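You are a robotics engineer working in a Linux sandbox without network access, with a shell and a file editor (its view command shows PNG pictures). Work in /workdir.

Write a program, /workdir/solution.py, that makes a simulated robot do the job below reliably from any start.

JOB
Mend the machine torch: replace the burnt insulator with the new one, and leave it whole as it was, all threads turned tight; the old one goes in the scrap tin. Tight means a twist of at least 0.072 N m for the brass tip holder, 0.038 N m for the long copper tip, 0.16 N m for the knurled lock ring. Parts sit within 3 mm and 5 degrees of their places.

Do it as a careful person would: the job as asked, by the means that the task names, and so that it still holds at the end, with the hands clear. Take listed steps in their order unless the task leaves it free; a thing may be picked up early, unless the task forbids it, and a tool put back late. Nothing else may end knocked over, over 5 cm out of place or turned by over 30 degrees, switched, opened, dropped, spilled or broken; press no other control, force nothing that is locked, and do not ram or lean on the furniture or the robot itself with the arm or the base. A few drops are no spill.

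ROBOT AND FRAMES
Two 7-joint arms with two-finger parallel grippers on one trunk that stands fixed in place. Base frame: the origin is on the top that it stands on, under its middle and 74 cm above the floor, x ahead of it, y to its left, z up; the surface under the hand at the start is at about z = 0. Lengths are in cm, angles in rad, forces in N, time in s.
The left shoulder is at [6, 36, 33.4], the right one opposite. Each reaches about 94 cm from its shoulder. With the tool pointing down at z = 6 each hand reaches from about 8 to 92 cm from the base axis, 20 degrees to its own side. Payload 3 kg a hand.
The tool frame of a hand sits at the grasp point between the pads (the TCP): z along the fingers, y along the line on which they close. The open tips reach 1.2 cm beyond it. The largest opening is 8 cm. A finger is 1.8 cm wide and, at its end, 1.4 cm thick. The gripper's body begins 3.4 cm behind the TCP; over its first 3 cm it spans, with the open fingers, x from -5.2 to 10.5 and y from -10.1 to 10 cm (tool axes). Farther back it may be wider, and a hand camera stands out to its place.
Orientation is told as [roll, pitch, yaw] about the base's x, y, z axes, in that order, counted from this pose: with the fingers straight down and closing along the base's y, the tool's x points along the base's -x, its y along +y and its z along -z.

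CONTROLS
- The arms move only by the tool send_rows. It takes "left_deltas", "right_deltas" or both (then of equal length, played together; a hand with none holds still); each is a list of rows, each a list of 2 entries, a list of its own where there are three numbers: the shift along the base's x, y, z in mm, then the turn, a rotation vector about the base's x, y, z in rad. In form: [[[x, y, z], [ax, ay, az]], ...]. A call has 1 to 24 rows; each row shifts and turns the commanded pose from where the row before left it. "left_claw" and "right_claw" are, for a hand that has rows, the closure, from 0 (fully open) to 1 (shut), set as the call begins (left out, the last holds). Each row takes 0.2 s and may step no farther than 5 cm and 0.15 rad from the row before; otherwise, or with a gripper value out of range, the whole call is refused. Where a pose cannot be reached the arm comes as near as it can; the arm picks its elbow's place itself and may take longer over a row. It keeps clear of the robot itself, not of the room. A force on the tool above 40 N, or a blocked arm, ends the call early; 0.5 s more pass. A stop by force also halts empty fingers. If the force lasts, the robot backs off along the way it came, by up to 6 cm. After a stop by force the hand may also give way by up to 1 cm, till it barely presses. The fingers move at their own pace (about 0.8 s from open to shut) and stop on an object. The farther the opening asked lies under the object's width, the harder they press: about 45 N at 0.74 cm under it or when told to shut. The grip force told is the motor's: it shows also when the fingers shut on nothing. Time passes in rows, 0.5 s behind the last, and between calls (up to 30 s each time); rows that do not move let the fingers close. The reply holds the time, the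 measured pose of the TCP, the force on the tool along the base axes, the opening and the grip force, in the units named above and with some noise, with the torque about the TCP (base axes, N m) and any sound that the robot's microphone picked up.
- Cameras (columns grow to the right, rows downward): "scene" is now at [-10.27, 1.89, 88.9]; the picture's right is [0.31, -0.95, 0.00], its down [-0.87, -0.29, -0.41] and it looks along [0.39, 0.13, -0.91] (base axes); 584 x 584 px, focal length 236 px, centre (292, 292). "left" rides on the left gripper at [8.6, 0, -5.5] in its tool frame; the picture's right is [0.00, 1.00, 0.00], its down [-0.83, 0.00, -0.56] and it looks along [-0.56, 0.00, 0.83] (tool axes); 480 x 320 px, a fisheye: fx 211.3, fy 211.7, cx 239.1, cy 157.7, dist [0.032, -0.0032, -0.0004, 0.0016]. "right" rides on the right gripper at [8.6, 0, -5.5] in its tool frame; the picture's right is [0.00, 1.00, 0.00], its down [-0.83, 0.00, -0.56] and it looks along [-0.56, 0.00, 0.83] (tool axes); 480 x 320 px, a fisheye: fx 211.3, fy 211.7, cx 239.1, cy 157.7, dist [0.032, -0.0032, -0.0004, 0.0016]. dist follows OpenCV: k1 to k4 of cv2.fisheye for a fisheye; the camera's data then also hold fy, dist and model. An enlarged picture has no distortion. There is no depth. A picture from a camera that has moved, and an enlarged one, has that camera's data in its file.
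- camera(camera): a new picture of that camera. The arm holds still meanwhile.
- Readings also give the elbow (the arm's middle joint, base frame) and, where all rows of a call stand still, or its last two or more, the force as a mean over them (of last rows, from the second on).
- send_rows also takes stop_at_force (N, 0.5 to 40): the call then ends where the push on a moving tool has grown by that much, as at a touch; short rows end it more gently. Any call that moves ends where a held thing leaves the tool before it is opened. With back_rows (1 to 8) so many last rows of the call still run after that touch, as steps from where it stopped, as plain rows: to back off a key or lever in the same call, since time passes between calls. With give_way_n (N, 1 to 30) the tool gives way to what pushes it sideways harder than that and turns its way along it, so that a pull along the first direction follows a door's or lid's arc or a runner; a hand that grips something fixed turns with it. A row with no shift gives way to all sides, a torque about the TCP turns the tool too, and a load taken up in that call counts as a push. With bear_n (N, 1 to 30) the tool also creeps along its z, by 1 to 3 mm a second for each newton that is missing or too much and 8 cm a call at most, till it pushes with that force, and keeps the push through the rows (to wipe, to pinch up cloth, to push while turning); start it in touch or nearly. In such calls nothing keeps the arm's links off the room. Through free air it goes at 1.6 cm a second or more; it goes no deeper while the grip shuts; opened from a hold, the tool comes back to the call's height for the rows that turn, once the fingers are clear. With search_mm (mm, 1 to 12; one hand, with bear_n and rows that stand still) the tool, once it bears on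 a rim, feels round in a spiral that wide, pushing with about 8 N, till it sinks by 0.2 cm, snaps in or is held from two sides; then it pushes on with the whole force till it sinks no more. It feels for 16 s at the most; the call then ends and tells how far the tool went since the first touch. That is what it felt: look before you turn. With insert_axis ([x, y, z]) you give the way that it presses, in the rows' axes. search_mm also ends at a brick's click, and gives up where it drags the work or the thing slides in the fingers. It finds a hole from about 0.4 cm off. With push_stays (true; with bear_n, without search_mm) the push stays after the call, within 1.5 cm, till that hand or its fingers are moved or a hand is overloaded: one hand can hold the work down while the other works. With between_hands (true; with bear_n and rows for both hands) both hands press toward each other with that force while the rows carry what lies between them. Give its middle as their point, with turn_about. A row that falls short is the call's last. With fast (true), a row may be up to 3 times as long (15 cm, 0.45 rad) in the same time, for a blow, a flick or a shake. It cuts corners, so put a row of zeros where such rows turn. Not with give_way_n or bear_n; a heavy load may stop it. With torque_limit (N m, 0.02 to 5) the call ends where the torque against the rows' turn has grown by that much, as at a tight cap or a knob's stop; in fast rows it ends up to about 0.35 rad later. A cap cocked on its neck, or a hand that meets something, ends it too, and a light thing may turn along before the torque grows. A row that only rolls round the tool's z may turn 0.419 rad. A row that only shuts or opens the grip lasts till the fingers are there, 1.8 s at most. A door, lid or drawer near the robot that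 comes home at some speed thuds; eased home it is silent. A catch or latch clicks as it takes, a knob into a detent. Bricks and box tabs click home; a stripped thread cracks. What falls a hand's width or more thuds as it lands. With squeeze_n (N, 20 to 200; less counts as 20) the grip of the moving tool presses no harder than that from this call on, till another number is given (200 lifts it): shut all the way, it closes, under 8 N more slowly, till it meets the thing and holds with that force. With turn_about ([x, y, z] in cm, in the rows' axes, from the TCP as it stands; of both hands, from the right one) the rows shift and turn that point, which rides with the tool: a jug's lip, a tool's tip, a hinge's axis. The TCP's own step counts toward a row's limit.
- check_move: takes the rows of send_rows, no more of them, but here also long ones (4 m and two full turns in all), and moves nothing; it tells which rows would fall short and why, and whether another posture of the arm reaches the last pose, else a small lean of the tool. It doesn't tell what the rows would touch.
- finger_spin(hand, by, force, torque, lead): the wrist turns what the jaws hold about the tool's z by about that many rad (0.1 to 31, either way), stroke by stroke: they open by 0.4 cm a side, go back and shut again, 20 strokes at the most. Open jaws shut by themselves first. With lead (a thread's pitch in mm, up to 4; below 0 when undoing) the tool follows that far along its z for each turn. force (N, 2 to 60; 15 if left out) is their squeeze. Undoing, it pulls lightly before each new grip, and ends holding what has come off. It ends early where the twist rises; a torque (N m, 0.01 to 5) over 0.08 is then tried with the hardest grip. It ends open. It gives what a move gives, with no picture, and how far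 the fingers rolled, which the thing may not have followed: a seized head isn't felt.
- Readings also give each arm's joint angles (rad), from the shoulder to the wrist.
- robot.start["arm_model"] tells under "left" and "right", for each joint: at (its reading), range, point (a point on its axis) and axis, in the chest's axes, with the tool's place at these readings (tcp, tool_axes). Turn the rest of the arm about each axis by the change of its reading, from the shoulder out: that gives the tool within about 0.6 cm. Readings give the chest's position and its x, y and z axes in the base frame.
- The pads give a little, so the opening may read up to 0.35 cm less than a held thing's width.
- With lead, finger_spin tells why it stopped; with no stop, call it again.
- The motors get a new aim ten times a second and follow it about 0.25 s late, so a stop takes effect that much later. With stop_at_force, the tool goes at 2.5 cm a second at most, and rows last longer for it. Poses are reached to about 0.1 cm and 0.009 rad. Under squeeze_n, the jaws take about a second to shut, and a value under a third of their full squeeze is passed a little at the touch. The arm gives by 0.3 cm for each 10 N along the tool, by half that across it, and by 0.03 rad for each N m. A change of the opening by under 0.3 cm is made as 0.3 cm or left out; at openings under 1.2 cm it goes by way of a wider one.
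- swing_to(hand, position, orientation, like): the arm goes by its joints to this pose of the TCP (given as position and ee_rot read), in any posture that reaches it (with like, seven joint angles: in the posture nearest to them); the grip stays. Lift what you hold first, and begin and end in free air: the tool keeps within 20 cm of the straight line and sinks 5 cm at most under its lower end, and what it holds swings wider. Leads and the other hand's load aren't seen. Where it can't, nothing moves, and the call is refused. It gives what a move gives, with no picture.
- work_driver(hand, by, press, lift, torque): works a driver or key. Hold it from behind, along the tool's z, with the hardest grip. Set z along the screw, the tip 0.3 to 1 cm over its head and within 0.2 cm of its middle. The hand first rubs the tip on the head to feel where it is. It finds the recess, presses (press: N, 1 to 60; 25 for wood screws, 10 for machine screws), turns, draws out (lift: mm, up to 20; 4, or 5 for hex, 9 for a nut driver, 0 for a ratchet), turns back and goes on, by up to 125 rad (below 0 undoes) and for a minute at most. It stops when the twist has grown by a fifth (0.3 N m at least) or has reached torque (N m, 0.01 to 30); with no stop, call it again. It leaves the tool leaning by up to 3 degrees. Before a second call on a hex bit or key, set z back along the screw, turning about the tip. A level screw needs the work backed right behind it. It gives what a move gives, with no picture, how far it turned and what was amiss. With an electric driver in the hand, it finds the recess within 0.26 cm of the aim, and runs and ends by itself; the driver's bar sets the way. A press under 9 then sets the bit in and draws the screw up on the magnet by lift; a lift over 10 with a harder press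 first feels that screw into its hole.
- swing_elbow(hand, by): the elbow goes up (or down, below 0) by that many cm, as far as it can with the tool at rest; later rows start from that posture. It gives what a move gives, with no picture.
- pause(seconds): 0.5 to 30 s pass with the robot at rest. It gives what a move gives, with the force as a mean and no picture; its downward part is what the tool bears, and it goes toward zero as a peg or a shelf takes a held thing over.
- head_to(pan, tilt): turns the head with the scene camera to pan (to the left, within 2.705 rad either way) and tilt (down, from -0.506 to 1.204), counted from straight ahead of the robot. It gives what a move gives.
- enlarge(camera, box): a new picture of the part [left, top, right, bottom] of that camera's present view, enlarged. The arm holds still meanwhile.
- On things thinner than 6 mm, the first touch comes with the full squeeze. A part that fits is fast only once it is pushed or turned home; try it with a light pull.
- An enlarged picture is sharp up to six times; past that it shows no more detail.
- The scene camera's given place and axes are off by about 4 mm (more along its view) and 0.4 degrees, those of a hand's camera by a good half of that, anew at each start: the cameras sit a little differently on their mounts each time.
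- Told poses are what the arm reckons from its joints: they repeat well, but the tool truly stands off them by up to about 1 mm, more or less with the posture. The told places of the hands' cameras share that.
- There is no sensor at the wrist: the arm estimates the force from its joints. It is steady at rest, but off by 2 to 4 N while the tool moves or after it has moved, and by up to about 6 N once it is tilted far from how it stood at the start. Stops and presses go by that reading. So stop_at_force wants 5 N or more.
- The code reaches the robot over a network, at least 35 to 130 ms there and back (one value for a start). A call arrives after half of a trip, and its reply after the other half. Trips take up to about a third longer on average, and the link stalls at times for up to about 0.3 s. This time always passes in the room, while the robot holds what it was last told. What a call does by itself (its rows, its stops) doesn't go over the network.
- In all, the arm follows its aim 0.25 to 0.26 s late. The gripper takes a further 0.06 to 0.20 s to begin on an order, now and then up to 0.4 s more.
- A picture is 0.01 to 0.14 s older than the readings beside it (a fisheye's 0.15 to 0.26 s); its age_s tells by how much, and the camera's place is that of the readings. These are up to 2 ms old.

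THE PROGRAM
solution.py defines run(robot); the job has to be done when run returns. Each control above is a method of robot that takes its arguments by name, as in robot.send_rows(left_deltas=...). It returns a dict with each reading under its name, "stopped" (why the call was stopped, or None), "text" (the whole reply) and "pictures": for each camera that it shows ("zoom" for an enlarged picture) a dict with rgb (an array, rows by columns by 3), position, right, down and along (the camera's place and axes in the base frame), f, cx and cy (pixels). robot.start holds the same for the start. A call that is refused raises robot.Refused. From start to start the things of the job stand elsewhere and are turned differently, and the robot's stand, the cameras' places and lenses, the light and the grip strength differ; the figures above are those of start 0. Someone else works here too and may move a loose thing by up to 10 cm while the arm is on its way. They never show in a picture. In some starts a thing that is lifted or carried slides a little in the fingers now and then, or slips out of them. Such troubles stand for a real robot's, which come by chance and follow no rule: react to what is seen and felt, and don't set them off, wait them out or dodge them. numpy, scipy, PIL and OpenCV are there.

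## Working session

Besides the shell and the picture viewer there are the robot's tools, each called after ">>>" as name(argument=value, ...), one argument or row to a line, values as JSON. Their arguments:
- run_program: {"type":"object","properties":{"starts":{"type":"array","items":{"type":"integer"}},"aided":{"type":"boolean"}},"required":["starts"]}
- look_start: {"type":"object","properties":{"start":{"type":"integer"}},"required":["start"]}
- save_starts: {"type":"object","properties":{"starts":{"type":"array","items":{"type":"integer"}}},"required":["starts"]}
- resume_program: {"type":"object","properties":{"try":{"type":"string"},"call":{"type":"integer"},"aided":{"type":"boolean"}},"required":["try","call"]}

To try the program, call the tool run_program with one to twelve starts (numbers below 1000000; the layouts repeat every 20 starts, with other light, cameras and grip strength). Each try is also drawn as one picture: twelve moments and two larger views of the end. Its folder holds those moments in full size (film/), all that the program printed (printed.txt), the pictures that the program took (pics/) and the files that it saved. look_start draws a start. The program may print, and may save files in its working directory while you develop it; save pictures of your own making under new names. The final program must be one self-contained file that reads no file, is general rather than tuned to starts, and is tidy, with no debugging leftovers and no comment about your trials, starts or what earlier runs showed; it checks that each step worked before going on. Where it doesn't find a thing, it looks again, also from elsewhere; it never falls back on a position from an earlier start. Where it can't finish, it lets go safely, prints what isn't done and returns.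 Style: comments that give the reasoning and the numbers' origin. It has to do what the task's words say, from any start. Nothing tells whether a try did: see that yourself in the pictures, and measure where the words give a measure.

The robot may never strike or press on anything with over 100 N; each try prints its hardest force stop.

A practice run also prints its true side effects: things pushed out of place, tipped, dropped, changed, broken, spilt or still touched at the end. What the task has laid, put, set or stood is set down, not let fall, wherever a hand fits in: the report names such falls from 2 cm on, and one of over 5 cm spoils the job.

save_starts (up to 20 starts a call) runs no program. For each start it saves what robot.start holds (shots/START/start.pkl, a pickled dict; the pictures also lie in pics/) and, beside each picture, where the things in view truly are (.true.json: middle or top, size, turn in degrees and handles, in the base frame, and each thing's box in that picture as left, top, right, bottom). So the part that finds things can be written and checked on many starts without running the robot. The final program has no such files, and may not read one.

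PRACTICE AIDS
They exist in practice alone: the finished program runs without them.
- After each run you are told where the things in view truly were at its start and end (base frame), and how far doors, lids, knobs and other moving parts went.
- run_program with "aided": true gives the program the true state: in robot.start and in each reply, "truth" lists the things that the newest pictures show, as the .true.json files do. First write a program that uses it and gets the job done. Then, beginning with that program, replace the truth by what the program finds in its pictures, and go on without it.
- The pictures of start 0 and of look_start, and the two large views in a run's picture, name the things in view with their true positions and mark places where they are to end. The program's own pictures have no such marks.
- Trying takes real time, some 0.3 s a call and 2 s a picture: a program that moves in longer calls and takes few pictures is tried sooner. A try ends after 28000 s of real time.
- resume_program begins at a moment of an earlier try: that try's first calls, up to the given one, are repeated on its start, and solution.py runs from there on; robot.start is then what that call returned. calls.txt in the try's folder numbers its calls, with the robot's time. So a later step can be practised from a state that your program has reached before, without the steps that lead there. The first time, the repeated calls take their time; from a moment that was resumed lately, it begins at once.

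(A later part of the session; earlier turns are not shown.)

```bash
cd /workdir && sed -n 1,420p dev/p4_job.py
```

```text
# ---------------------------------------------------------------- the job

TRIES = 6
HOVER = 2.3  # the TCP's height over a part for a look at it: the finger tips are 1.1 clear
NEAR, FAR = 31.0, 75.0  # from its base, an arm reaches the table upright between these


class Job:
    def __init__(self, robot):
        self.robot = robot
        self.arms = Arm(robot, "left"), Arm(robot, "right")
        self.main = self.helper = self.active = None
        self.torch = self.plate = self.leaflet = self.tin = None
        self.on_torch = {OLD, DIFFUSER, HOLDER, NOZZLE}
        self.places = {}  # the foot of each part that is off the torch
        self.levels = {}  # how high each screwed part stood before it was undone
        # The robot's own mast with its foot and bracket, and the arms' bases.
        self.body = [post([0, 0], 5, 9), slab(np.zeros(3), (7.5, 3, 12)), post([-1, 0], 3, 99),
                     *[post(arm.base - [3, 0], 11, 40) for arm in self.arms]]

    # ---- room to move

    @property
    def stack(self):
        """The height of the torch's top as it is now."""
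        return max([STEM_TOP] + [part.seat + part.height for part in self.on_torch])

    def things(self, but=None):
        """The obstacles on the table; none before the survey, whose poses are over them all."""
        if self.leaflet is None:
            return []
        found = [easel(self.leaflet), slab(self.tin, TIN, hollow=True)]
        found += [post(foot, part.radius, foot[2] + part.height)
                  for part, foot in self.places.items() if part is not but]
        if but is not TORCH:
            found += [slab(self.plate, PLATE), slab(self.plate, BLOCK), post(self.torch, RING.radius, self.stack)]
        return found

    def room(self, p, things, opening, load=None):
        """How far the hand and its load are, at that pose, from the nearest of the things."""
        points = [HAND, finger_points(opening)]
        if load:
            points.append(shell([-load.radius] * 2 + [0], [load.radius] * 2 + [load.hang]))
        points = p[:3] + np.vstack(points) @ tool_axes(*p[3:]).T
        return min([distance(points).min() for distance in things], default=99)

    def floor(self, points):
        """The height at which a part would stand at each point."""
        heights = np.zeros(points.shape[:-1])
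        for place, size, z in ((self.tin, TIN, TIN_FLOOR), (self.plate, PLATE, PLATE[2]),
                               (self.plate, BLOCK, BLOCK[2])):
            heights[slab(place, size)(points * [1, 1, 0]) < 0] = z
        return heights

    def route(self, arm, goal, then=()):
        """The stops of the lowest way to the goal that keeps 1.5 clear and that the arm can
        follow, also on through the poses of then. None if there is no such way.

        Nothing on the table overhangs, so straight up and down is always free. An empty hand
        stays over 11, which clears the tallest loose part even if that has been moved.
        """
        things, opening = self.things(), max(arm.opening, arm.width)

        def way(style, height):
            a, b = raised(arm.aim, max(arm.aim[2], height)), raised(goal, max(goal[2], height))
            middle = (a + b) / 2
            return {"straight": [a, b], "turn first": [a, np.r_[a[:3], b[3:]], b],
                    "turn last": [a, np.r_[b[:3], a[3:]], b],
                    "mid table": [a, np.r_[28, 0, middle[2:]], b]}[style]

        def clear(stops):
            return all(self.room(p, things, opening, arm.load) > 1.5
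                       for a, b in zip(stops, stops[1:]) for p in line(a, b, 2.0, 0.2))

        styles = ["straight", "turn first", "turn last", "mid table"]
        for height in np.arange(11, 42, 2.0):
            for style in [s for s in styles if clear(way(s, height))]:
                stops = way(style, height) + [goal]
                if arm.can(stops + list(then)):
                    return stops
                styles.remove(style)
        return None

    def use(self, arm):
        """Make the arm ready to travel. Only one arm at a time is over the work."""
        if self.active not in (None, arm):
            self.rest(self.active)
        self.active = arm
        if arm.twisted():
            arm.rise(self.stack + 8 + (arm.load.hang if arm.load else 0))  # a swing may sink by 5
            arm.untwist()

    def travel(self, arm, goal, swings=2):
        """Go to the goal, a dozen rows at a time: too few for a twisted elbow to get far out."""
        self.use(arm)
        stops = self.route(arm, goal)
        if stops is None:
            raise GiveUp(f"the {arm.side} arm has no free way to {goal[:3].round()}")
        poses = arm.path(stops, 3.0 if arm.load else 4.0)
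        for k in range(0, len(poses), 12):
            if k and swings and arm.twisted():
                return self.travel(arm, goal, swings - 1)
            arm.follow(poses[k:k + 12])

    def rest(self, arm):
        """Out ahead of its own base, where the elbow stands over the shoulder."""
        self.travel(arm, pose(arm.base + [48, 6 * arm.sign], 38, 0.0))

    def over_torch(self, arm, roll=0.0):
        self.travel(arm, pose(self.torch, self.stack + 3, arm.heading(self.torch) + roll))

    def grip_yaws(self, arm, part, foot, twice=False):
        """The yaw at which the arm can grip the part at that foot, or two a quarter turn apart
        with room to roll from one to the other. Empty if there is none."""
        if not NEAR < arm.reach(foot) < FAR:
            return []
        self.use(arm)
        span = 12 * twice
        yaws = arm.heading(foot) + np.arange(arm.wrist[0] + 0.3, arm.wrist[1] - 0.3, np.pi / 24)
        grips = [pose(foot, foot[2] + part.hold, yaw) for yaw in yaws]
        things = self.things(but=part) + self.body
        room = np.array([self.room(p, things, part.opening) for p in grips])
        room = np.lib.stride_tricks.sliding_window_view(room, span + 1).min(1)
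        # Room counts up to 2.5; beyond that the yaw nearest to the wrist's middle wins.
        scores = np.where(room > 0.4, np.minimum(room, 2.5), -np.inf)
        scores -= 0.25 * np.abs(yaws[:len(room)] + span * np.pi / 48 - arm.heading(foot))
        while scores.max() > -np.inf:
            k = scores.argmax()
            chosen = grips[k:k + span + 1:12]
            if self.route(arm, raised(chosen[0], foot[2] + part.height + HOVER), chosen):
                return [p[3] for p in chosen]
            scores[max(k - 4, 0):k + 5] = -np.inf
        return []

    # ---- finding things

    def overview(self, arm):
        """Pictures from high over the table: two looking ahead, then one looking back."""
        for x, y, yaw in ((24, 2, 0.0), (24, -14, 0.0), (24, 0, -3.6)):
            self.travel(arm, pose([x, y * arm.sign], 36, yaw * arm.sign))
            yield arm.look()

    def find_tin(self, views, places):
        tin, score = locate(views, is_red, border(TIN, -0.8, TIN[2]), border(TIN, 1.2, TIN[2] / 2), places)
        if score > LOCATED:
            self.tin = tin
        return score > LOCATED

    def table_places(self, leaflet):
        """Places and turns for a large thing, in front of the leaflet with its printed pictures."""
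        places = lattice(np.arange(10, 60, 1.5), np.arange(-42, 43, 1.5), np.arange(8) * np.pi / 8)
        return places[easel(leaflet)(places * [1, 1, 0]) > 3]

    def find_furnishings(self, views):
        """The leaflet, the torch's plate and the tin; False unless the views show all three."""
        facing_us = lattice(np.arange(28, 66, 1.5), np.arange(-40, 41, 2), around(0.7, 0.07) - np.pi / 2)
        leaflet, score = locate(views, is_white, leaflet_border(-0.9), leaflet_border(0.9), facing_us)
        places = self.table_places(leaflet)
        plate, plate_score = locate(views, is_blue, border(PLATE, -0.7, PLATE[2]),
                                    border(PLATE, 1.0, PLATE[2] / 2), places)
        if min(score, plate_score) < LOCATED or not self.find_tin(views, places):
            return False
        self.leaflet, self.plate, self.torch = leaflet, plate, plate[:2].copy()
        return True

    def survey(self):
        left, right = self.arms
        self.rest(left)
        for arm in (right, left):
            views = []
            for view in self.overview(arm):
                views.append(view)
                if len(views) > 1 and self.find_furnishings(views):
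                    break
            if self.leaflet is not None:
                break
        else:
            raise GiveUp("the torch, the tin and the leaflet are not all to be seen")
        if not self.search(NEW):
            raise GiveUp("the new insulator is nowhere to be seen")
        # The slanted hand needs room in front of its own base, so the farther arm works the
        # torch. The left one is preferred by 6: it has no wall beside its elbow.
        self.helper, self.main = sorted(self.arms, key=lambda a: a.reach(self.torch) + 6 * (a is left))
        for arm in (self.helper, self.main):
            self.calibrate(arm)
        self.feel_axis()

    def calibrate(self, arm):
        """Find the torch's axis and how far the camera sits from its told place.

        That error turns with the hand and the torch does not, so two opposite views part them.
        """
        if arm.mount is None:
            next(self.overview(arm))
        for rolls in ((1.5, -1.6), (-0.3, -3.1)):
            terms, feet, scores = [], [], []
            for roll in rolls:
                self.over_torch(arm, roll * arm.sign)
                guess = at(self.torch, TORCH.seat)
                foot, score = fit(arm.zoom(TORCH, guess, 1.0), TORCH, guess, 1.8, depth=True)
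                terms.append(np.c_[np.eye(3, 2), -arm.axes])
                feet.append(foot - TORCH.seat * UP)
                scores.append(score)
            solution = np.linalg.lstsq(np.vstack(terms), np.hstack(feet), rcond=None)[0]
            if min(scores) > SEEN:
                self.torch, arm.eye_error = solution[:2], arm.eye_error + solution[2:]
                self.plate[:2] = self.torch
                return
        raise GiveUp(f"the {arm.side} camera does not make out the torch")

    def feel_axis(self):
        """Gripping the fixed torch pulls the hand onto its axis along the line of closing;
        two grips a quarter turn apart give the axis to some 0.02 in the arm's own reckoning."""
        arm = self.main
        self.over_torch(arm, arm.sign * np.pi / 4)
        arm.lower(self.stack - 2.9, 12, NOZZLE.opening)  # as deep as the fingers' length allows
        for roll in (0, -arm.sign * np.pi / 2):
            arm.go(pose(self.torch, arm.aim[2], arm.aim[3] + roll))
            arm.shut()
            if not 1.0 < arm.width < NOZZLE.widths[1]:
                raise GiveUp("the fingers do not find the torch where it was seen")
            closing = arm.axes[:2, 1]
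            self.torch = self.torch + closing * (closing @ (arm.pos[:2] - self.torch))
            arm.open(NOZZLE.opening)
        arm.rise(self.stack + 3)

    def search(self, part):
        """Look all over the table for the part, with one hand's camera and then the other's."""
        points = lattice(np.arange(0, 66, 0.4), np.arange(-50, 50, 0.4), [0])
        taken = [easel(self.leaflet), post(self.torch, 0.5, 99), *self.body]
        taken += [post(foot, other.radius, 99) for other, foot in self.places.items()]
        points = points[np.min([distance(points) for distance in taken], 0) > 0.5]
        points[:, 2] = self.floor(points) + part.height / 2
        for arm in sorted(self.arms, key=lambda a: a is not self.active):
            for view in self.overview(arm):
                for _, spot in zip(range(4), spots(view, part, points)):
                    guess = spot - part.height / 2 * UP
                    foot, score = fit(arm.zoom(part, guess, 2.0), part, guess, 1.6)
                    if score > SEEN:
                        self.places[part] = foot
                        return True
        return False

    def level(self, part):
        """How high the part's foot is on the torch; None if it is not seen there."""
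        self.over_torch(self.main)
        z, score = level(self.main.zoom(part, at(self.torch, part.seat), 1.0), part, self.torch)
        return z if score > SEEN else None

    # ---- taking and putting

    def pick(self, arm, part, yaws):
        """Take the part off the table. A grip centres it along the line of closing only, so
        for the stem it is gripped a second time, a quarter turn on."""
        foot = self.places[part]
        self.travel(arm, pose(foot, foot[2] + part.height + HOVER, yaws[0]))
        foot, score = fit(arm.zoom(part, foot, 1.2), part, foot, 1.5)
        if score < SEEN:
            raise Lost
        arm.go(pose(foot, arm.aim[2], yaws[0]))
        if arm.lower(foot[2] + part.hold, 8, part.opening) > 0.6:
            raise Lost
        arm.shut()
        centre = arm.pos
        for yaw in yaws[1:] * arm.holds(part):
            arm.open(part.opening)
            arm.go(pose(centre, foot[2] + part.hold, yaw))
            arm.shut()
        if not arm.holds(part):
            raise Lost
        del self.places[part]
        arm.load, arm.offset = part, (centre - arm.pos) @ arm.axes[:, 0]
        arm.rise(arm.aim[2] + 3, step=1.0)

    def lift_off(self, part):
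        """Draw the part off the torch with the main hand, which may already hold it."""
        arm = self.main
        if arm.load is None:
            self.over_torch(arm)
            arm.centre(arm.aim)
            arm.lower(part.seat + part.hold, 10, part.opening)
            arm.shut()
            if not arm.holds(part):
                raise Lost
        self.on_torch.discard(part)
        arm.load, arm.offset = part, 0.0
        arm.rise(self.stack + part.hang + 1.5, step=1.0)

    def set_down(self, arm, foot, yaw):
        part = arm.load
        self.travel(arm, pose(foot, foot[2] + part.hang + 1.0, yaw))
        arm.lower(foot[2] + part.hold - 0.3, 6)
        arm.open(part.opening)
        self.places[part] = foot
        arm.rise(foot[2] + part.height + HOVER)

    def park(self, arm, next_arm):
        """Stand the arm's load on a free spot of the table that next_arm reaches too."""
        part = arm.load
        points = lattice(np.arange(13, 48), np.arange(-34, 35), [0])
        room = np.min([distance(points) for distance in self.things() + self.body + [slab(self.tin, TIN)]], 0)
        # The hand sweeps a circle of 11 at a height that only the torch and the nozzle reach.
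        tall = [self.torch] + [foot for other, foot in self.places.items() if NOZZLE in (other, part)]
        apart = np.array([np.linalg.norm(points[:, :2] - xy[:2], axis=1) for xy in tall])
        scores = np.minimum(room, 7) + np.minimum(apart.min(0), 14) - 0.1 * apart[0]
        for a in self.arms:
            # Well within the reach of the arms that need it, and well off the other's base.
            near, far = (NEAR + 5, FAR - 13) if a in (arm, next_arm) else (NEAR - 4, 99)
            scores += 2 * np.minimum(a.reach(points) - near, 0) + np.minimum(far - a.reach(points), 0)
        for _ in range(10):
            foot = points[scores.argmax()]
            yaws = self.grip_yaws(arm, part, foot, twice=arm is self.main)
            if yaws:
                return self.set_down(arm, foot, np.mean(yaws))
            scores[np.linalg.norm(points - foot, axis=1) < 4] = -np.inf
        raise GiveUp(f"there is no free spot for the {part.name}")

    def fetch(self, arm, part, twice):
        """End with the part in that arm's hand, wherever it is now. What the arm cannot grip
        where it stands is first moved to a better spot, by whichever arm can."""
        if part in self.on_torch:
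            self.lift_off(part)
            if arm is self.main:
                return
            self.park(self.main, arm)
        for _ in range(3):
            foot = self.places[part]
            yaws = self.grip_yaws(arm, part, foot, twice)
            if yaws:
                return self.pick(arm, part, yaws)
            for mover in sorted(self.arms, key=lambda a: a is not arm):
                yaws = self.grip_yaws(mover, part, foot)
                if yaws:
                    self.pick(mover, part, yaws)
                    self.park(mover, arm)
                    break
        raise GiveUp(f"no hand can get at the {part.name}")

    def insist(self, step, part):
        """Repeat a step until it has worked; when its part goes missing, find it again first."""
        for _ in range(TRIES):
            try:
                if step(part):
                    return
            except Lost:
                arm = self.active
                on_stem = arm.load is part and np.linalg.norm(arm.pos[:2] - self.torch) < 1.5
                arm.open(max(arm.opening, part.opening))
                arm.rise(self.stack + 3)
                self.places.pop(part, None)
                self.on_torch.add(part)  # what slips over the stem mostly falls back onto it
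                if not on_stem and self.search(part):
                    self.on_torch.remove(part)
        raise GiveUp(f"the {part.name} could not be brought to its place in {TRIES} tries")

    def take_off(self, part):
        """Step: the part waits on the table, or stays where it has landed."""
        if part in self.on_torch:
            self.lift_off(part)
            self.park(self.main, self.main)
        return True

    def scrap(self, part):
        """Step: lay the part on the tin's floor and see that it lies there."""
        if part in self.places and slab(self.tin, TIN)(self.places[part]) < 0:
            return True
        for arm in (self.main, self.helper):
            if self.grip_yaws(arm, part, at(self.tin, TIN_FLOOR)):
                break
        else:
            raise GiveUp("no hand can get into the tin")
        self.fetch(arm, part, twice=False)
        for _ in range(3):
            foot = at(self.tin, TIN_FLOOR)
            yaws = self.grip_yaws(arm, part, foot)
            if not yaws:
                break
            self.look_at_tin(arm, yaws[0])
            if np.linalg.norm(self.tin[:2] - foot[:2]) < 1.5:
                self.set_down(arm, at(self.tin, TIN_FLOOR), yaws[0])
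                self.look_at_tin(arm, yaws[0])
                foot, score = fit(arm.zoom(part, self.places[part], 2.0), part, self.places[part], 2.0)
                if score < SEEN:
                    raise Lost
                self.places[part] = at(foot, self.floor(foot[None])[0])
                return slab(self.tin, TIN)(foot) < 0
        self.park(arm, arm)
        return False

    def look_at_tin(self, arm, yaw):
        """Find the tin again from just over it, or else from the overview: it is a loose thing."""
        self.travel(arm, pose(self.tin, TIN[2] + 4, yaw))
        nearby = self.tin + lattice(around(3, 1), around(3, 1), around(0.4, 0.2))
        if not self.find_tin([arm.look()], nearby):
            if not any(self.find_tin([view], self.table_places(self.leaflet)) for view in self.overview(arm)):
                raise GiveUp("the tin is nowhere to be seen")

    def put_on(self, part):
        """Step: lower the part over the stem onto its seat; the holder also takes its thread."""
        arm = self.main
        self.fetch(arm, part, twice=True)
        ends = self.stroke_ends(HOLDER_THREAD)[::-1] if part is HOLDER else [arm.heading(self.torch)]
        over = pose(self.torch - arm.offset * tool_axes(ends[0], 0)[:2, 0], self.stack + part.hang + 1.5, ends[0])
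        self.travel(arm, over)
        arm.centre(raised(over, over[2] - 1))
        # A part that meets a rim stops 1.4 or more over its seat; 14 N is less than the grip holds.
        seated = arm.lower(part.seat + part.hold - 0.1, 14) < 1.0
        if seated and part is HOLDER:
            arm.play(HOLDER_THREAD.sweep(self.torch, ends, arm.aim[2], -0.08))
            seated = not self.comes_free()
        if not seated:
            self.lift_off(part)
            self.park(arm, arm)
            self.feel_axis()
            return False
        arm.open(part.opening)
        self.on_torch.add(part)
        if part is HOLDER:
            return True
```

```bash
cd /workdir && sed -n 420,600p dev/p4_job.py; cat dev/build.sh; cat dev/trailer.py dev/hooks.py; cat dev/lg.sh; cat dev/sum.py
```

```text
            return True
        arm.rise(self.stack + 3)
        z = self.level(part)
        return z is not None and abs(z - part.seat) < 0.55  # the picture tells it to 0.3

    # ---- threads

    def stroke_ends(self, thread):
        """The lowest and the highest yaw of the longest stroke that has room."""
        yaws = self.main.heading(self.torch) - self.main.sign * np.linspace(*thread.rolls, 25)
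        things = self.things(but=TORCH) + self.body
        free = [self.room(thread.grip(self.torch, yaw, thread.tight), things, thread.opening) > 2 for yaw in yaws]
        runs = np.split(np.arange(25), np.flatnonzero(np.diff(free)) + 1)
        longest = max(runs, key=lambda run: len(run) * free[run[0]])
        if len(longest) < 6 or not free[longest[0]]:
            raise GiveUp(f"there is no room to turn the {thread.part.name}")
        return np.sort(yaws[longest[[0, -1]]])

    def engage(self, thread, z):
        """Come down round the part from above. Returns the ends of a stroke that the arm can make."""
        arm = self.main
        ends = self.stroke_ends(thread)
        entry, far = ends[::-arm.sign]
        self.over_torch(arm)
        over = thread.grip(self.torch, entry, self.stack + 4)
        arm.go(over)
        while not arm.can([thread.grip(self.torch, yaw, z) for yaw in np.linspace(entry, far, 8)]):
            far += arm.sign * 0.2
            if abs(far - entry) < 0.5:
                raise GiveUp(f"the arm cannot reach round the {thread.part.name}")
        if arm.lower(thread.grip(self.torch, entry, z)[2], 15, thread.opening) > 0.6:
            raise GiveUp(f"something is in the way of the {thread.part.name}")
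        return np.sort([entry, far])

    def disengage(self, thread, ends):
        """Leave the ring the way the hand came in."""
        arm = self.main
        entry = ends[::-arm.sign][0]
        arm.open(thread.opening)
        self.swing_back(thread, entry, thread.loose)
        arm.rise(self.stack + 4, step=2.5)
        arm.go(pose(self.torch, arm.aim[2], arm.heading(self.torch)))

    def swing_back(self, thread, yaw, z):
        """Open the fingers and sweep round to that yaw."""
        arm = self.main
        arm.follow([arm.aim] + thread.sweep(self.torch, [arm.aim[3], yaw], z), thread.opening)

    def comes_free(self):
        """Pull by 0.3, which is 10 N: a free part lets the hand rise by that, a thread by half at most."""
        arm = self.main
        held, before = arm.aim, arm.pos[2]
        arm.play([raised(held, held[2] + 0.3)] * 2)
        free = arm.pos[2] - before > 0.17
        arm.play([held])
        return free

    def undo(self, thread):
        """Unscrew the part until it comes free, and keep hold of it. Returns the strokes' ends."""
        arm = self.main
        self.levels[thread] = self.level(thread.part)
        ends = self.engage(thread, thread.tight)
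        stroke = (ends[1] - ends[0]) / TURN
        for turns in np.arange(0, thread.turns + 3, stroke):
            z = min(thread.tight + turns * thread.lead, thread.loose)
            self.swing_back(thread, ends[0], z)
            arm.shut(30)  # the jaws then pass 0.4 N m on the holder and 0.8 on the ring
            arm.play(thread.sweep(self.torch, ends, z, stroke * thread.lead))
            if turns + stroke > thread.turns - 0.6 and self.comes_free():
                return ends
        raise GiveUp(f"the {thread.part.name} does not come undone")

    def tighten(self, thread, ends, turns):
        """Screw the part home; turns of it are done.

        The jaws serve as a torque wrench. At 20 N they ride up the corners of the holder's
        hexagon at 0.25 N m and those of the ring's knurl at 0.55, over three times what is asked
        and half of what the threads stand. So the last turn goes row by row until they open.
        """
        arm = self.main
        stroke = (ends[1] - ends[0]) / TURN
        for turns in np.arange(turns, thread.turns + 3, stroke):
            z = max(thread.loose - turns * thread.lead, thread.tight + 0.05)
            self.swing_back(thread, ends[1], z)
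            arm.shut(20)
            # Aiming 0.1 low presses the part with 3 N, so that its thread takes.
            poses = thread.sweep(self.torch, ends[::-1], z - 0.1, -stroke * thread.lead * (turns < thread.turns))
            quick = int(np.clip((thread.turns - 0.7 - turns) / stroke, 0, 1) * len(poses))
            arm.play(poses[:quick])
            narrowest = arm.width
            for p in poses[quick:]:
                if not arm.play([p]):
                    break
                narrowest = min(narrowest, arm.width)
                if arm.width > narrowest + 0.07:  # half the way from a flat to a corner of the knurl
                    return arm.open(thread.opening)
        raise GiveUp(f"the {thread.part.name} does not come tight")

    def check_home(self, thread):
        """A jammed thread feels tight too, but leaves its part higher than it was."""
        was, now = self.levels[thread], self.level(thread.part)
        if now is None or was is not None and now > was + 0.3:
            raise GiveUp(f"the {thread.part.name} is tight but not seen to be home")

    def tighten_tip(self):
        """The tip was never undone; a short turn with the pads slipping on it makes sure of it."""
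        arm = self.main
        self.over_torch(arm)
        arm.lower(TIP_GRIP, 10, 2.4)
        arm.shut(20)
        if not 0.7 < arm.width < 1.1:
            raise GiveUp("the tip is not in its holder")
        arm.play(line(arm.aim, arm.aim - [0, 0, 0, 0.4, 0], turn=0.05))
        arm.open(2.4)
        arm.rise(self.stack + 3)

    # ---- the steps

    def ring_off(self):
        self.disengage(RING_THREAD, self.undo(RING_THREAD))

    def holder_off(self):
        self.undo(HOLDER_THREAD)
        self.main.load = HOLDER
        self.insist(self.take_off, HOLDER)

    def holder_on(self):
        self.insist(self.put_on, HOLDER)
        ends = self.stroke_ends(HOLDER_THREAD)
        self.tighten(HOLDER_THREAD, ends, (ends[1] - ends[0]) / TURN)
        self.main.rise(self.stack + 3)
        self.check_home(HOLDER_THREAD)

    def ring_on(self):
        ends = self.engage(RING_THREAD, RING_THREAD.loose)
        self.tighten(RING_THREAD, ends, 0.0)
        self.disengage(RING_THREAD, ends)
        self.check_home(RING_THREAD)

    def steps(self):
        return [("find the things", self.survey),
                ("undo the lock ring", self.ring_off),
                ("take off the nozzle", lambda: self.insist(self.take_off, NOZZLE)),
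                ("take off the tip holder", self.holder_off),
                ("take off the gas diffuser", lambda: self.insist(self.take_off, DIFFUSER)),
                ("scrap the burnt insulator", lambda: self.insist(self.scrap, OLD)),
                ("fit the new insulator", lambda: self.insist(self.put_on, NEW)),
                ("fit the gas diffuser", lambda: self.insist(self.put_on, DIFFUSER)),
                ("screw on the tip holder", self.holder_on),
                ("tighten the tip", self.tighten_tip),
                ("fit the nozzle", lambda: self.insist(self.put_on, NOZZLE)),
                ("screw on the lock ring", self.ring_on),
                ("clear the hands", lambda: self.rest(self.main))]

    def let_go(self):
        """Put down what is held, open the fingers and draw the hand up."""
        arm = self.active
        actions = [lambda: arm.load and self.park(arm, arm), lambda: arm.open(max(arm.width + 1.2, arm.opening)),
                   lambda: arm.rise(self.stack + 4, step=2.0), lambda: self.rest(arm)]
        for action in actions:
            try:
                action()
            except (GiveUp, Lost, self.robot.Refused):
                continue


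def run(robot):
    job = Job(robot)
    steps = job.steps()
    for k, (_, step) in enumerate(steps):
        try:
            step()
        except (GiveUp, robot.Refused) as why:
            job.let_go()
            print(f"Stopped, as {why}. Not done: {', '.join(name for name, _ in steps[k:])}.")
            return
    print("The torch is mended and tight, and the burnt insulator is in the tin.")
#!/bin/bash
cd /workdir; python - "$1" <<'P'
import sys
parts=[open(f'dev/{n}.py').read().strip('\n') for n in ('p1_geometry','p2_vision','p3_arm','p4_job')]
s='\n\n\n'.join(parts)+'\n'
if sys.argv[1]=='dev': s+=open('dev/trailer.py').read()
open('solution.py','w').write(s); compile(s,'solution.py','exec')
P


# ======== DEV ONLY
import sys, pickle, time; sys.path.insert(0, '/workdir/dev')
from wrap import Proxy
import hooks
_run = run
def run(robot):
    robot = Proxy(robot)
    hooks.install(globals(), robot)
    _run(robot)
import pickle, time, numpy as np, functools
def install(G, robot):
    Job, Arm = G['Job'], G['Arm']
    def short(v):
        if isinstance(v,(G['Part'],)): return v.name.split()[0]
        if isinstance(v,G['Thread']): return v.part.name
        if isinstance(v,Arm): return v.side[0]
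        if isinstance(v,G['View']): return 'V'
        if isinstance(v,np.ndarray): return str(v.round(2).tolist()).replace(' ','') if v.size<7 else 'A'
        if isinstance(v,(list,tuple)): return '('+','.join(short(x) for x in v)+')' if len(v)<5 else 'L'
        if isinstance(v,(float,np.floating)): return f'{v:.2f}'
        if callable(v): return v.__name__
        return str(v)
    def trace(owner,name,get,put,pre=False,skip=1):
        f=get(owner,name)
        @functools.wraps(f)
        def g(*a,**k):
            if pre: robot.note('>>',name,*[short(x) for x in a[skip:]])
            try: r=f(*a,**k)
            except Exception as e:
                robot.note('!!',name,type(e).__name__,e); raise
            if not pre: robot.note(name,*[short(x) for x in a[skip:]],'->',short(r))
            return r
        put(owner,name,g)
    for n in 'survey calibrate feel_axis search pick lift_off set_down park insist put_on undo tighten tighten_tip let_go engage'.split():
        if hasattr(Job,n): trace(Job,n,getattr,setattr,True)
    for n in 'grip_yaws level comes_free stroke_ends'.split(): trace(Job,n,getattr,setattr)
    trace(Arm,'untwist',getattr,setattr,True); trace(Arm,'lower',getattr,setattr)
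    for n in ('fit','locate'): trace(G,n,dict.get,dict.__setitem__)
    view=Arm.view
    def v(self,picture):
        pickle.dump((picture,self.pos,self.axes,self.width,dict(robot.truth),self.eye_error,self.wood),open(f'v{robot.n:03d}.pkl','wb'))
        return view(self,picture)
    Arm.view=v
    fa=Job.feel_axis
    def f(self):
        t=self.torch.copy(); fa(self); robot.note('AXIS',t.round(2),self.torch.round(2),[a.eye_error.round(2) for a in self.arms])
    Job.feel_axis=f
    try:
        import tweak; tweak.install(G,robot)
    except ImportError: pass
#!/bin/bash
# compact log view: lg.sh RUNPREFIX [keepT]
cd /workdir/runs/$1 2>/dev/null || cd /workdir/runs/$1*/
X='s/zzzz//'; for k in T E Q; do case "$2" in *$k*) ;; *) X="$X; s/ $k\[[^]]*\]//";; esac; done
grep -vE '^[0-9]+ (camera|enlarg|check_) [lr] +(camera|box|$)' log.txt | sed -E "s/ e\[[^,]*,[^,]*,([^]]*)\]/ y\1/; $X; s/send_r //; s/stopped in row ([0-9]+) \([a-z]* hand\): (.{0,42}).{0,88}/STOP\1:\2/; s/squeeze_n=[0-9]*//; s/ tip\[[^]]*\] y[-0-9]* t[0-9]*//; s/  +/ /g" | cut -c1-230
import re,sys,glob,numpy as np
# one-line health summary per run + anomalies
for run in sorted(glob.glob(f'/workdir/runs/{sys.argv[1]}*'),key=lambda s:int(s.split('start')[1])):
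    L=open(run+'/log.txt').read().split('\n'); odd=[]; ey=[]; ax=''; ins=[]; lv=[]; fits=[]; tr={}; last=''; picks=[]; loc=[]
    for i,l in enumerate(L):
        for m in re.finditer(r'(\w+)\[([-\d.]+),([-\d.]+),([-\d.]+)\] y(-?\d+) t(\d+)',l): tr[m[1]]=[float(v) for v in m.groups()[1:]]
        m=re.search(r'^\d+ \w+ r .*E\[([^]]*)\]',l)
        if m: ey.append(float(m[1].split(',')[1]))
        if l.startswith('# AXIS') and not ax and 'noz' in tr:
            v=re.findall(r'\[([^]]*)\]',l); ax=str((10*(np.array(v[1].split(),float)-tr['noz'][:2])).round(1))
        m=re.match(r'# lower [\d.]+ 14 -> (.*)',l)
        if m: ins.append(m[1])
        m=re.match(r'# level \w+ -> (.*)',l)
        if m: lv.append(m[1][:4])
        m=re.match(r'# fit .*,([\d.]+)\)$',l)
        if m: fits.append(float(m[1]))
        m=re.match(r'# locate .*,([\d.]+)\)$',l)
        if m: loc.append(float(m[1]))
        if l.startswith('# !!') and l.split()[3:]!=last: odd.append(f'L{i} '+l[5:110]); last=l.split()[3:]
        if not l.startswith('#'):
            last=''
            if 'check_' not in l and re.search('out of reach|leant|blocked|thud|crack|left the tool|40 N|slid|sound',l): odd.append(l.split()[0]+' '+re.sub(r'^.*Q\[[^]]*\] *','',l)[:130])
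    cnt=lambda k:sum(l.startswith('# >> '+k) for l in L)
    print(run.split('/')[-1],'axis',ax,'Ey',min(ey),'ins',' '.join(ins),'lv',' '.join(lv),'fit',min(fits or [0]),'loc',min(loc or [0]),'picks',cnt('pick'),'srch',cnt('search'),'untw',cnt('untwist'))
    for o in odd[:8]: print('    ',o)
```

```bash
cd /workdir; ls runs | tail -30; python dev/sum.py 026
```

```text
020_start6
021_start20
021_start21
021_start22
021_start23
021_start24
021_start25
021_start26
021_start27
021_start28
021_start29
021_start30
021_start5
022_start5
023_start4
024_start0
024_start4
025_start4
026_start41
026_start42
026_start43
026_start45
026_start46
026_start47
026_start48
026_start53
026_start54
026_start55
026_start57
026_start58
026_start41 axis [-0.8  0. ] Ey -37.0 ins 0.06 0.07 0.03 0.08 lv 4.87 9.57 7.11 7.93 9.57 5.36 4.63 fit 0.53 loc 0.61 picks 5 srch 1 untw 1
026_start42 axis  Ey -37.0 ins 0.06 0.11 lv 4.81 9.48 7.08 7.81 fit 0.43 loc 0.58 picks 3 srch 1 untw 1
     289 stops so far: 1|stopped in row 11 (left hand): the arm was blocked (arm near the robot's body); the commanded pose is now the meas
     L372 pick GiveUp the left arm did not get to [15.  1.  2.] (stopped in row 11 (left hand): the arm was blocked
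026_start43 axis  Ey -37.0 ins 0.07 0.23 0.04 0.11 lv 4.33 9.54 7.11 8.08 9.57 5.36 4.54 fit 0.55 loc 0.61 picks 5 srch 1 untw 2
026_start45 axis  Ey -37.0 ins 0.09 0.12 0.10 0.17 lv 4.51 9.54 7.11 8.14 9.54 5.39 4.57 fit 0.09 loc 0.6 picks 7 srch 3 untw 1
     L342 pick Lost 
     288 heard: thud|stopped in row 6 (left hand): the held thing left the tool; the commanded pose is now the measured one new[35.9,-24.2,
     L372 put_on Lost 
026_start46 axis  Ey -38.0 ins  lv 4.63 fit 0.75 loc 0.72 picks 0 srch 1 untw 1
     51 left hand out of reach, approached as far as the arm can: row 10 (row 10: the arm would meet the other arm; short by 0.0 cm and 0.
     L71 engage GiveUp the left arm did not get to [ 27. -12.  19.] (out of reach)
026_start47 axis [ -10.1 -140.2] Ey -39.0 ins 0.06 0.04 -0.01 2.65 0.10 lv 4.81 9.84 7.20 7.90 9.60 5.39 4.36 fit 0.58 loc 0.59 picks 6 srch 1 untw 2
026_start48 axis  Ey -40.0 ins  lv  fit 0 loc 0.62 picks 0 srch 1 untw 0
     L17 search error OpenCV(4.12.0) /io/opencv/modules/imgproc/src/imgwarp.cpp:1713: error: (-215:Assertion faile
     L19 survey error OpenCV(4.12.0) /io/opencv/modules/imgproc/src/imgwarp.cpp:1713: error: (-215:Assertion faile
026_start53 axis [0.9 0.1] Ey -44.0 ins 0.08 0.02 0.02 0.12 lv 4.60 9.63 6.99 7.93 9.63 5.51 4.54 fit 0.59 loc 0.6 picks 5 srch 1 untw 2
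026_start54 axis  Ey -37.0 ins  lv  fit 0 loc 0.66 picks 0 srch 1 untw 0
     L18 search error OpenCV(4.12.0) /io/opencv/modules/imgproc/src/imgwarp.cpp:1713: error: (-215:Assertion faile
     L20 survey error OpenCV(4.12.0) /io/opencv/modules/imgproc/src/imgwarp.cpp:1713: error: (-215:Assertion faile
026_start55 axis [-0.6 -0.2] Ey -38.0 ins 0.13 0.17 lv 4.51 9.63 7.02 7.87 fit 0.29 loc 0.61 picks 4 srch 2 untw 3
     322 stopped in row 4 (left hand): the held thing left the tool; the commanded pose is now the measured one hol[28.8,-25.5,0.8] y38 t90
     L415 put_on Lost 
     L443 put_on GiveUp no hand can get at the tip holder
026_start57 axis  Ey -37.0 ins 0.09 0.06 0.04 0.10 lv 4.57 9.60 7.17 7.87 9.60 5.36 4.75 fit 0.41 loc 0.6 picks 5 srch 1 untw 2
026_start58 axis  Ey -44.0 ins  lv 4.87 9.60 fit 0.03 loc 0.75 picks 6 srch 7 untw 1
     L329 pick Lost 
     L358 pick Lost 
     L387 pick Lost 
     L416 pick Lost 
     L445 pick Lost 
     L474 pick Lost 
     L483 insist GiveUp the burnt insulator could not be brought to its place in 6 tries
```

```bash
cd /workdir && dev/lg.sh 026_start55 | sed -n '/>> insist put_on tip/,$p' | head -70 | cut -c1-260; echo; dev/lg.sh 026_start45 | sed -n '/>> insist put_on new/,/>> insist put_on gas/p' | cut -c1-220
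```

```text
# >> insist put_on tip
# >> put_on tip
310 check_ l every row is in reach 
# grip_yaws l tip [29.0,-21.0,0.0] True -> (-1.13,0.44)
# >> pick l tip (-1.13,0.44)
311 check_ l every row is in reach 
312 l t581.5 p[28.98,-20.97,6.67] y-1.135 F[0.1,0.7,1.4] w3.54 g0.1 
# fit tip [29.0,-21.0,0.0] 1.50 -> ([28.96,-20.96,0.0],0.50)
314 l t582.6 p[28.98,-20.97,6.69] y-1.135 F[0.1,0.6,1.4] w3.54 g0.0 
315 l t586.2 p[28.97,-20.96,1.46] y-1.135 F[1.0,2.3,0.9] w3.24 g0.1 stop_at_force=8 
# lower 1.50 8 3.35 -> -0.04
316 l t587.8 p[28.97,-20.96,1.46] y-1.135 F[0.9,2.3,0.8] w1.76 g23.2 
317 l t588.8 p[28.97,-20.96,1.45] y-1.135 F[1.1,2.3,0.8] w3.36 g0.0 
318 l t592.0 p[28.94,-20.93,1.47] y0.438 F[2.1,0.6,-0.7] w3.36 g0.1 
319 l t593.6 p[28.94,-20.93,1.47] y0.438 F[2.0,0.7,-0.6] w1.76 g23.1 hol[29.0,-20.9,1.1] y-110 t0
320 l t595.2 p[28.97,-20.92,4.47] y0.438 F[0.3,-0.6,0.1] w1.76 g22.6 hol[29.0,-20.9,4.1] y-110 t0
# stroke_ends tip holder -> [-4.06,0.13]
321 check_ l every row is in reach
322 l t596.7 p[29.01,-20.9,14.3] y0.438 F[-0.3,1.6,0.7] w0.0 g0.1 STOP4:the held thing left the tool; the commande
# !! put_on Lost 
323 l t597.9 p[29.0,-20.92,14.33] y0.438 F[-0.7,0.8,0.2] w3.4 g0.1 
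# >> search tip
324 check_ l every row is in reach 
325 l t600.4 p[23.98,1.97,36.0] y0.007 F[-0.3,0.6,-1.5] w3.4 g0.1 
# fit tip [32.4,7.6,0.0] 1.60 -> ([32.94,7.77,0.0],0.29)
# >> put_on tip
# grip_yaws l tip [32.94,7.77,0.0] True -> ()
# grip_yaws l tip [32.94,7.77,0.0] -> ()
328 check_ l every row is in reach 
329 l t604.0 p[51.66,39.02,37.84] y-0.003 F[1.8,-0.8,0.6] w3.4 g0.0 
330 l t605.0 p[54.0,42.03,37.98] y-0.002 F[-0.4,2.2,1.1] w3.4 g0.1 
# grip_yaws r tip [32.94,7.77,0.0] -> ()
331 check_ r every row is in reach 
# >> untwist
332 swing_ l t607.2 p[54.04,42.09,38.0] y0.002 F[1.9,0.2,0.9] w3.4 g0.0 position=[54.0, 42.03, 37.98] orientation=[0.0, 0.0, -0.002] 
# grip_yaws l tip [32.94,7.77,0.0] True -> ()
# grip_yaws l tip [32.94,7.77,0.0] -> ()
333 check_ l every row is in reach 
334 l t608.4 p[53.92,41.92,38.01] y-0.005 F[2.0,1.0,1.6] w3.4 g0.0 
# grip_yaws r tip [32.94,7.77,0.0] -> ()
335 check_ r every row is in reach 
# grip_yaws l tip [32.94,7.77,0.0] True -> ()
# grip_yaws l tip [32.94,7.77,0.0] -> ()
336 check_ l every row is in reach 
# grip_yaws r tip [32.94,7.77,0.0] -> ()
# !! put_on GiveUp no hand can get at the tip holder
# !! insist GiveUp no hand can get at the tip holder
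# >> let_go
337 r t609.8 p[54.01,-42.02,37.94] y0.0 F[-1.8,0.1,-1.2] w4.68 g0.1 
338 check_ r every row is in reach 

# >> insist put_on new
# >> put_on new
260 check_ r every row is in reach 
261 r t531.6 p[36.96,-13.39,25.21] y0.297 F[0.2,0.4,0.1] w3.48 g0.0 
262 r t534.2 p[53.99,-42.01,38.02] y0.004 F[-0.2,-0.2,0.0] w3.48 g0.0 
# grip_yaws l new [31.11,-17.96,0.0] True -> ()
263 check_ l every row is in reach 
# grip_yaws l new [31.11,-17.96,0.0] -> (-1.73)
# >> pick l new (-1.73)
264 check_ l every row is in reach 
265 l t537.9 p[38.74,2.07,19.98] y-1.16 F[0.2,1.6,-0.4] w3.47 g0.0 
266 l t540.5 p[31.05,-17.96,3.27] y-1.744 F[-1.5,0.4,0.5] w3.47 g0.1 new[35.3,-23.4,0.5] y141 t1
# fit new [31.11,-17.96,0.0] 1.50 -> ([29.91,-19.39,0.0],0.09)
# !! pick Lost 
# !! put_on Lost 
268 l t541.6 p[31.07,-17.95,3.29] y-1.742 F[-1.5,0.3,0.5] w3.47 g0.0 
269 l t543.1 p[31.08,-17.95,13.5] y-1.742 F[-1.5,0.4,-0.5] w3.47 g0.1 
# >> search new
270 check_ l every row is in reach 
271 l t546.3 p[24.52,0.54,34.25] y-0.138 F[-1.5,0.6,-1.1] w3.47 g0.1 
272 l t547.4 p[23.96,2.04,36.0] y-0.003 F[-0.7,0.9,-1.1] w3.47 g0.0 
# fit new [35.6,-24.4,0.0] 1.60 -> ([35.84,-24.2,0.0],0.86)
# >> put_on new
275 check_ l every row is in reach 
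# grip_yaws l new [35.84,-24.2,0.0] True -> (-1.84,-0.27)
# >> pick l new (-1.84,-0.27)
276 check_ l every row is in reach 
277 l t551.2 p[34.07,-20.41,14.6] y-1.583 F[-1.4,0.9,-0.7] w3.47 g0.0 
278 l t553.0 p[35.82,-24.19,3.3] y-1.845 F[-0.7,0.8,-0.6] w3.47 g0.1 
# fit new [35.84,-24.2,0.0] 1.50 -> ([36.0,-24.26,0.0],0.52)
280 l t554.3 p[36.01,-24.22,3.33] y-1.845 F[-0.8,0.9,-0.2] w3.47 g0.1 
281 l t556.4 p[35.99,-24.24,1.42] y-1.845 F[-0.9,0.7,-1.0] w3.47 g0.1 stop_at_force=8 
# lower 1.40 8 3.50 -> 0.02
282 l t558.0 p[35.97,-24.24,1.38] y-1.845 F[-0.9,0.7,-1.0] w1.82 g21.1 new[35.9,-24.4,0.5] y146 t0
283 l t559.0 p[35.97,-24.24,1.38] y-1.845 F[-0.9,0.6,-1.0] w3.52 g0.1 
284 l t562.3 p[35.98,-24.2,1.4] y-0.272 F[-1.6,-0.4,-1.2] w3.52 g0.1 
285 l t563.7 p[35.98,-24.2,1.39] y-0.272 F[-1.7,-0.3,-1.2] w1.89 g20.5 new[36.0,-24.1,0.5] y146 t0
286 l t565.1 p[35.93,-24.16,4.37] y-0.272 F[-2.4,0.4,-1.0] w1.89 g19.5 new[36.0,-24.1,3.5] y146 t0
287 check_ l every row is in reach 
288 l t567.1 p[35.16,-22.59,15.03] y-0.355 F[-1.2,-0.9,-0.6] w1.34 g0.0 heard: thud|STOP6:the held thing left the tool; the commande
# !! put_on Lost 
289 l t568.5 p[35.16,-22.59,15.04] y-0.352 F[-1.5,-1.0,-0.4] w3.54 g0.1 new[35.9,-24.2,0.5] y91 t0
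# >> search new
290 check_ l every row is in reach 
291 l t571.3 p[23.99,1.98,36.0] y-0.002 F[-0.7,-0.4,-1.2] w3.54 g0.1 
# fit new [35.6,-24.0,0.0] 1.60 -> ([35.87,-23.86,0.0],0.86)
# >> put_on new
294 check_ l every row is in reach 
# grip_yaws l new [35.87,-23.86,0.0] True -> (-1.84,-0.27)
# >> pick l new (-1.84,-0.27)
295 check_ l every row is in reach 
296 l t575.3 p[34.14,-20.22,14.59] y-1.576 F[-0.4,0.6,-0.1] w3.54 g0.1 
297 l t577.2 p[35.85,-23.88,3.33] y-1.836 F[-1.3,-0.4,-0.4] w3.54 g0.1 
# fit new [35.87,-23.86,0.0] 1.50 -> ([35.94,-24.06,0.0],0.51)
299 l t578.4 p[35.92,-24.1,3.3] y-1.836 F[-0.7,0.2,-0.5] w3.54 g0.1 
300 l t580.5 p[35.93,-24.1,1.41] y-1.836 F[0.2,-0.2,-0.4] w3.54 g0.0 stop_at_force=8 
# lower 1.40 8 3.50 -> 0.01
301 l t582.1 p[35.93,-24.1,1.41] y-1.836 F[0.2,-0.4,-0.3] w1.89 g20.0 
302 l t583.1 p[35.93,-24.1,1.41] y-1.836 F[0.2,-0.4,-0.4] w3.49 g0.1 
303 l t586.4 p[35.9,-24.14,1.43] y-0.265 F[-1.2,0.6,-0.6] w3.49 g0.1 
304 l t588.4 p[35.9,-24.14,1.42] y-0.267 F[-1.2,0.5,-0.6] w1.82 g20.4 new[35.9,-24.0,0.5] y92 t0
305 l t589.8 p[35.9,-24.12,4.43] y-0.267 F[-1.7,1.1,-0.6] w1.82 g21.4 new[36.0,-24.0,3.5] y92 t0
306 check_ l every row is in reach 
307 l t593.1 p[26.98,-7.06,15.02] y-1.12 F[-1.4,-0.3,-0.4] w1.82 g21.1 new[27.0,-7.0,14.1] y43 t0
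308 l t594.5 p[26.93,-7.03,13.89] y-1.12 F[-1.1,-0.2,-0.4] w1.82 g20.6 new[26.9,-6.9,13.0] y43 t0
309 l t595.6 p[26.95,-7.07,12.86] y-1.12 F[-1.4,0.4,-1.2] w1.82 g20.8 new[26.9,-7.0,11.9] y43 t0
310 l t599.0 p[26.98,-7.13,8.39] y-1.12 F[-2.5,0.9,3.5] w1.82 g20.7 stop_at_force=14 new[27.0,-7.0,7.5] y43 t0
# lower 8.30 14 -> 0.09
311 l t600.0 p[26.98,-7.01,8.29] y-1.119 F[-2.1,0.0,0.6] w3.52 g0.1 
312 l t601.3 p[26.95,-7.06,13.5] y-1.119 F[-1.1,-0.5,-0.7] w3.52 g0.1 
313 check_ l every row is in reach 
314 l t602.5 p[26.95,-7.06,13.49] y-1.119 F[-1.1,-0.5,-0.6] w3.52 g0.2 
# level new -> 7.11
# >> insist put_on gas
```

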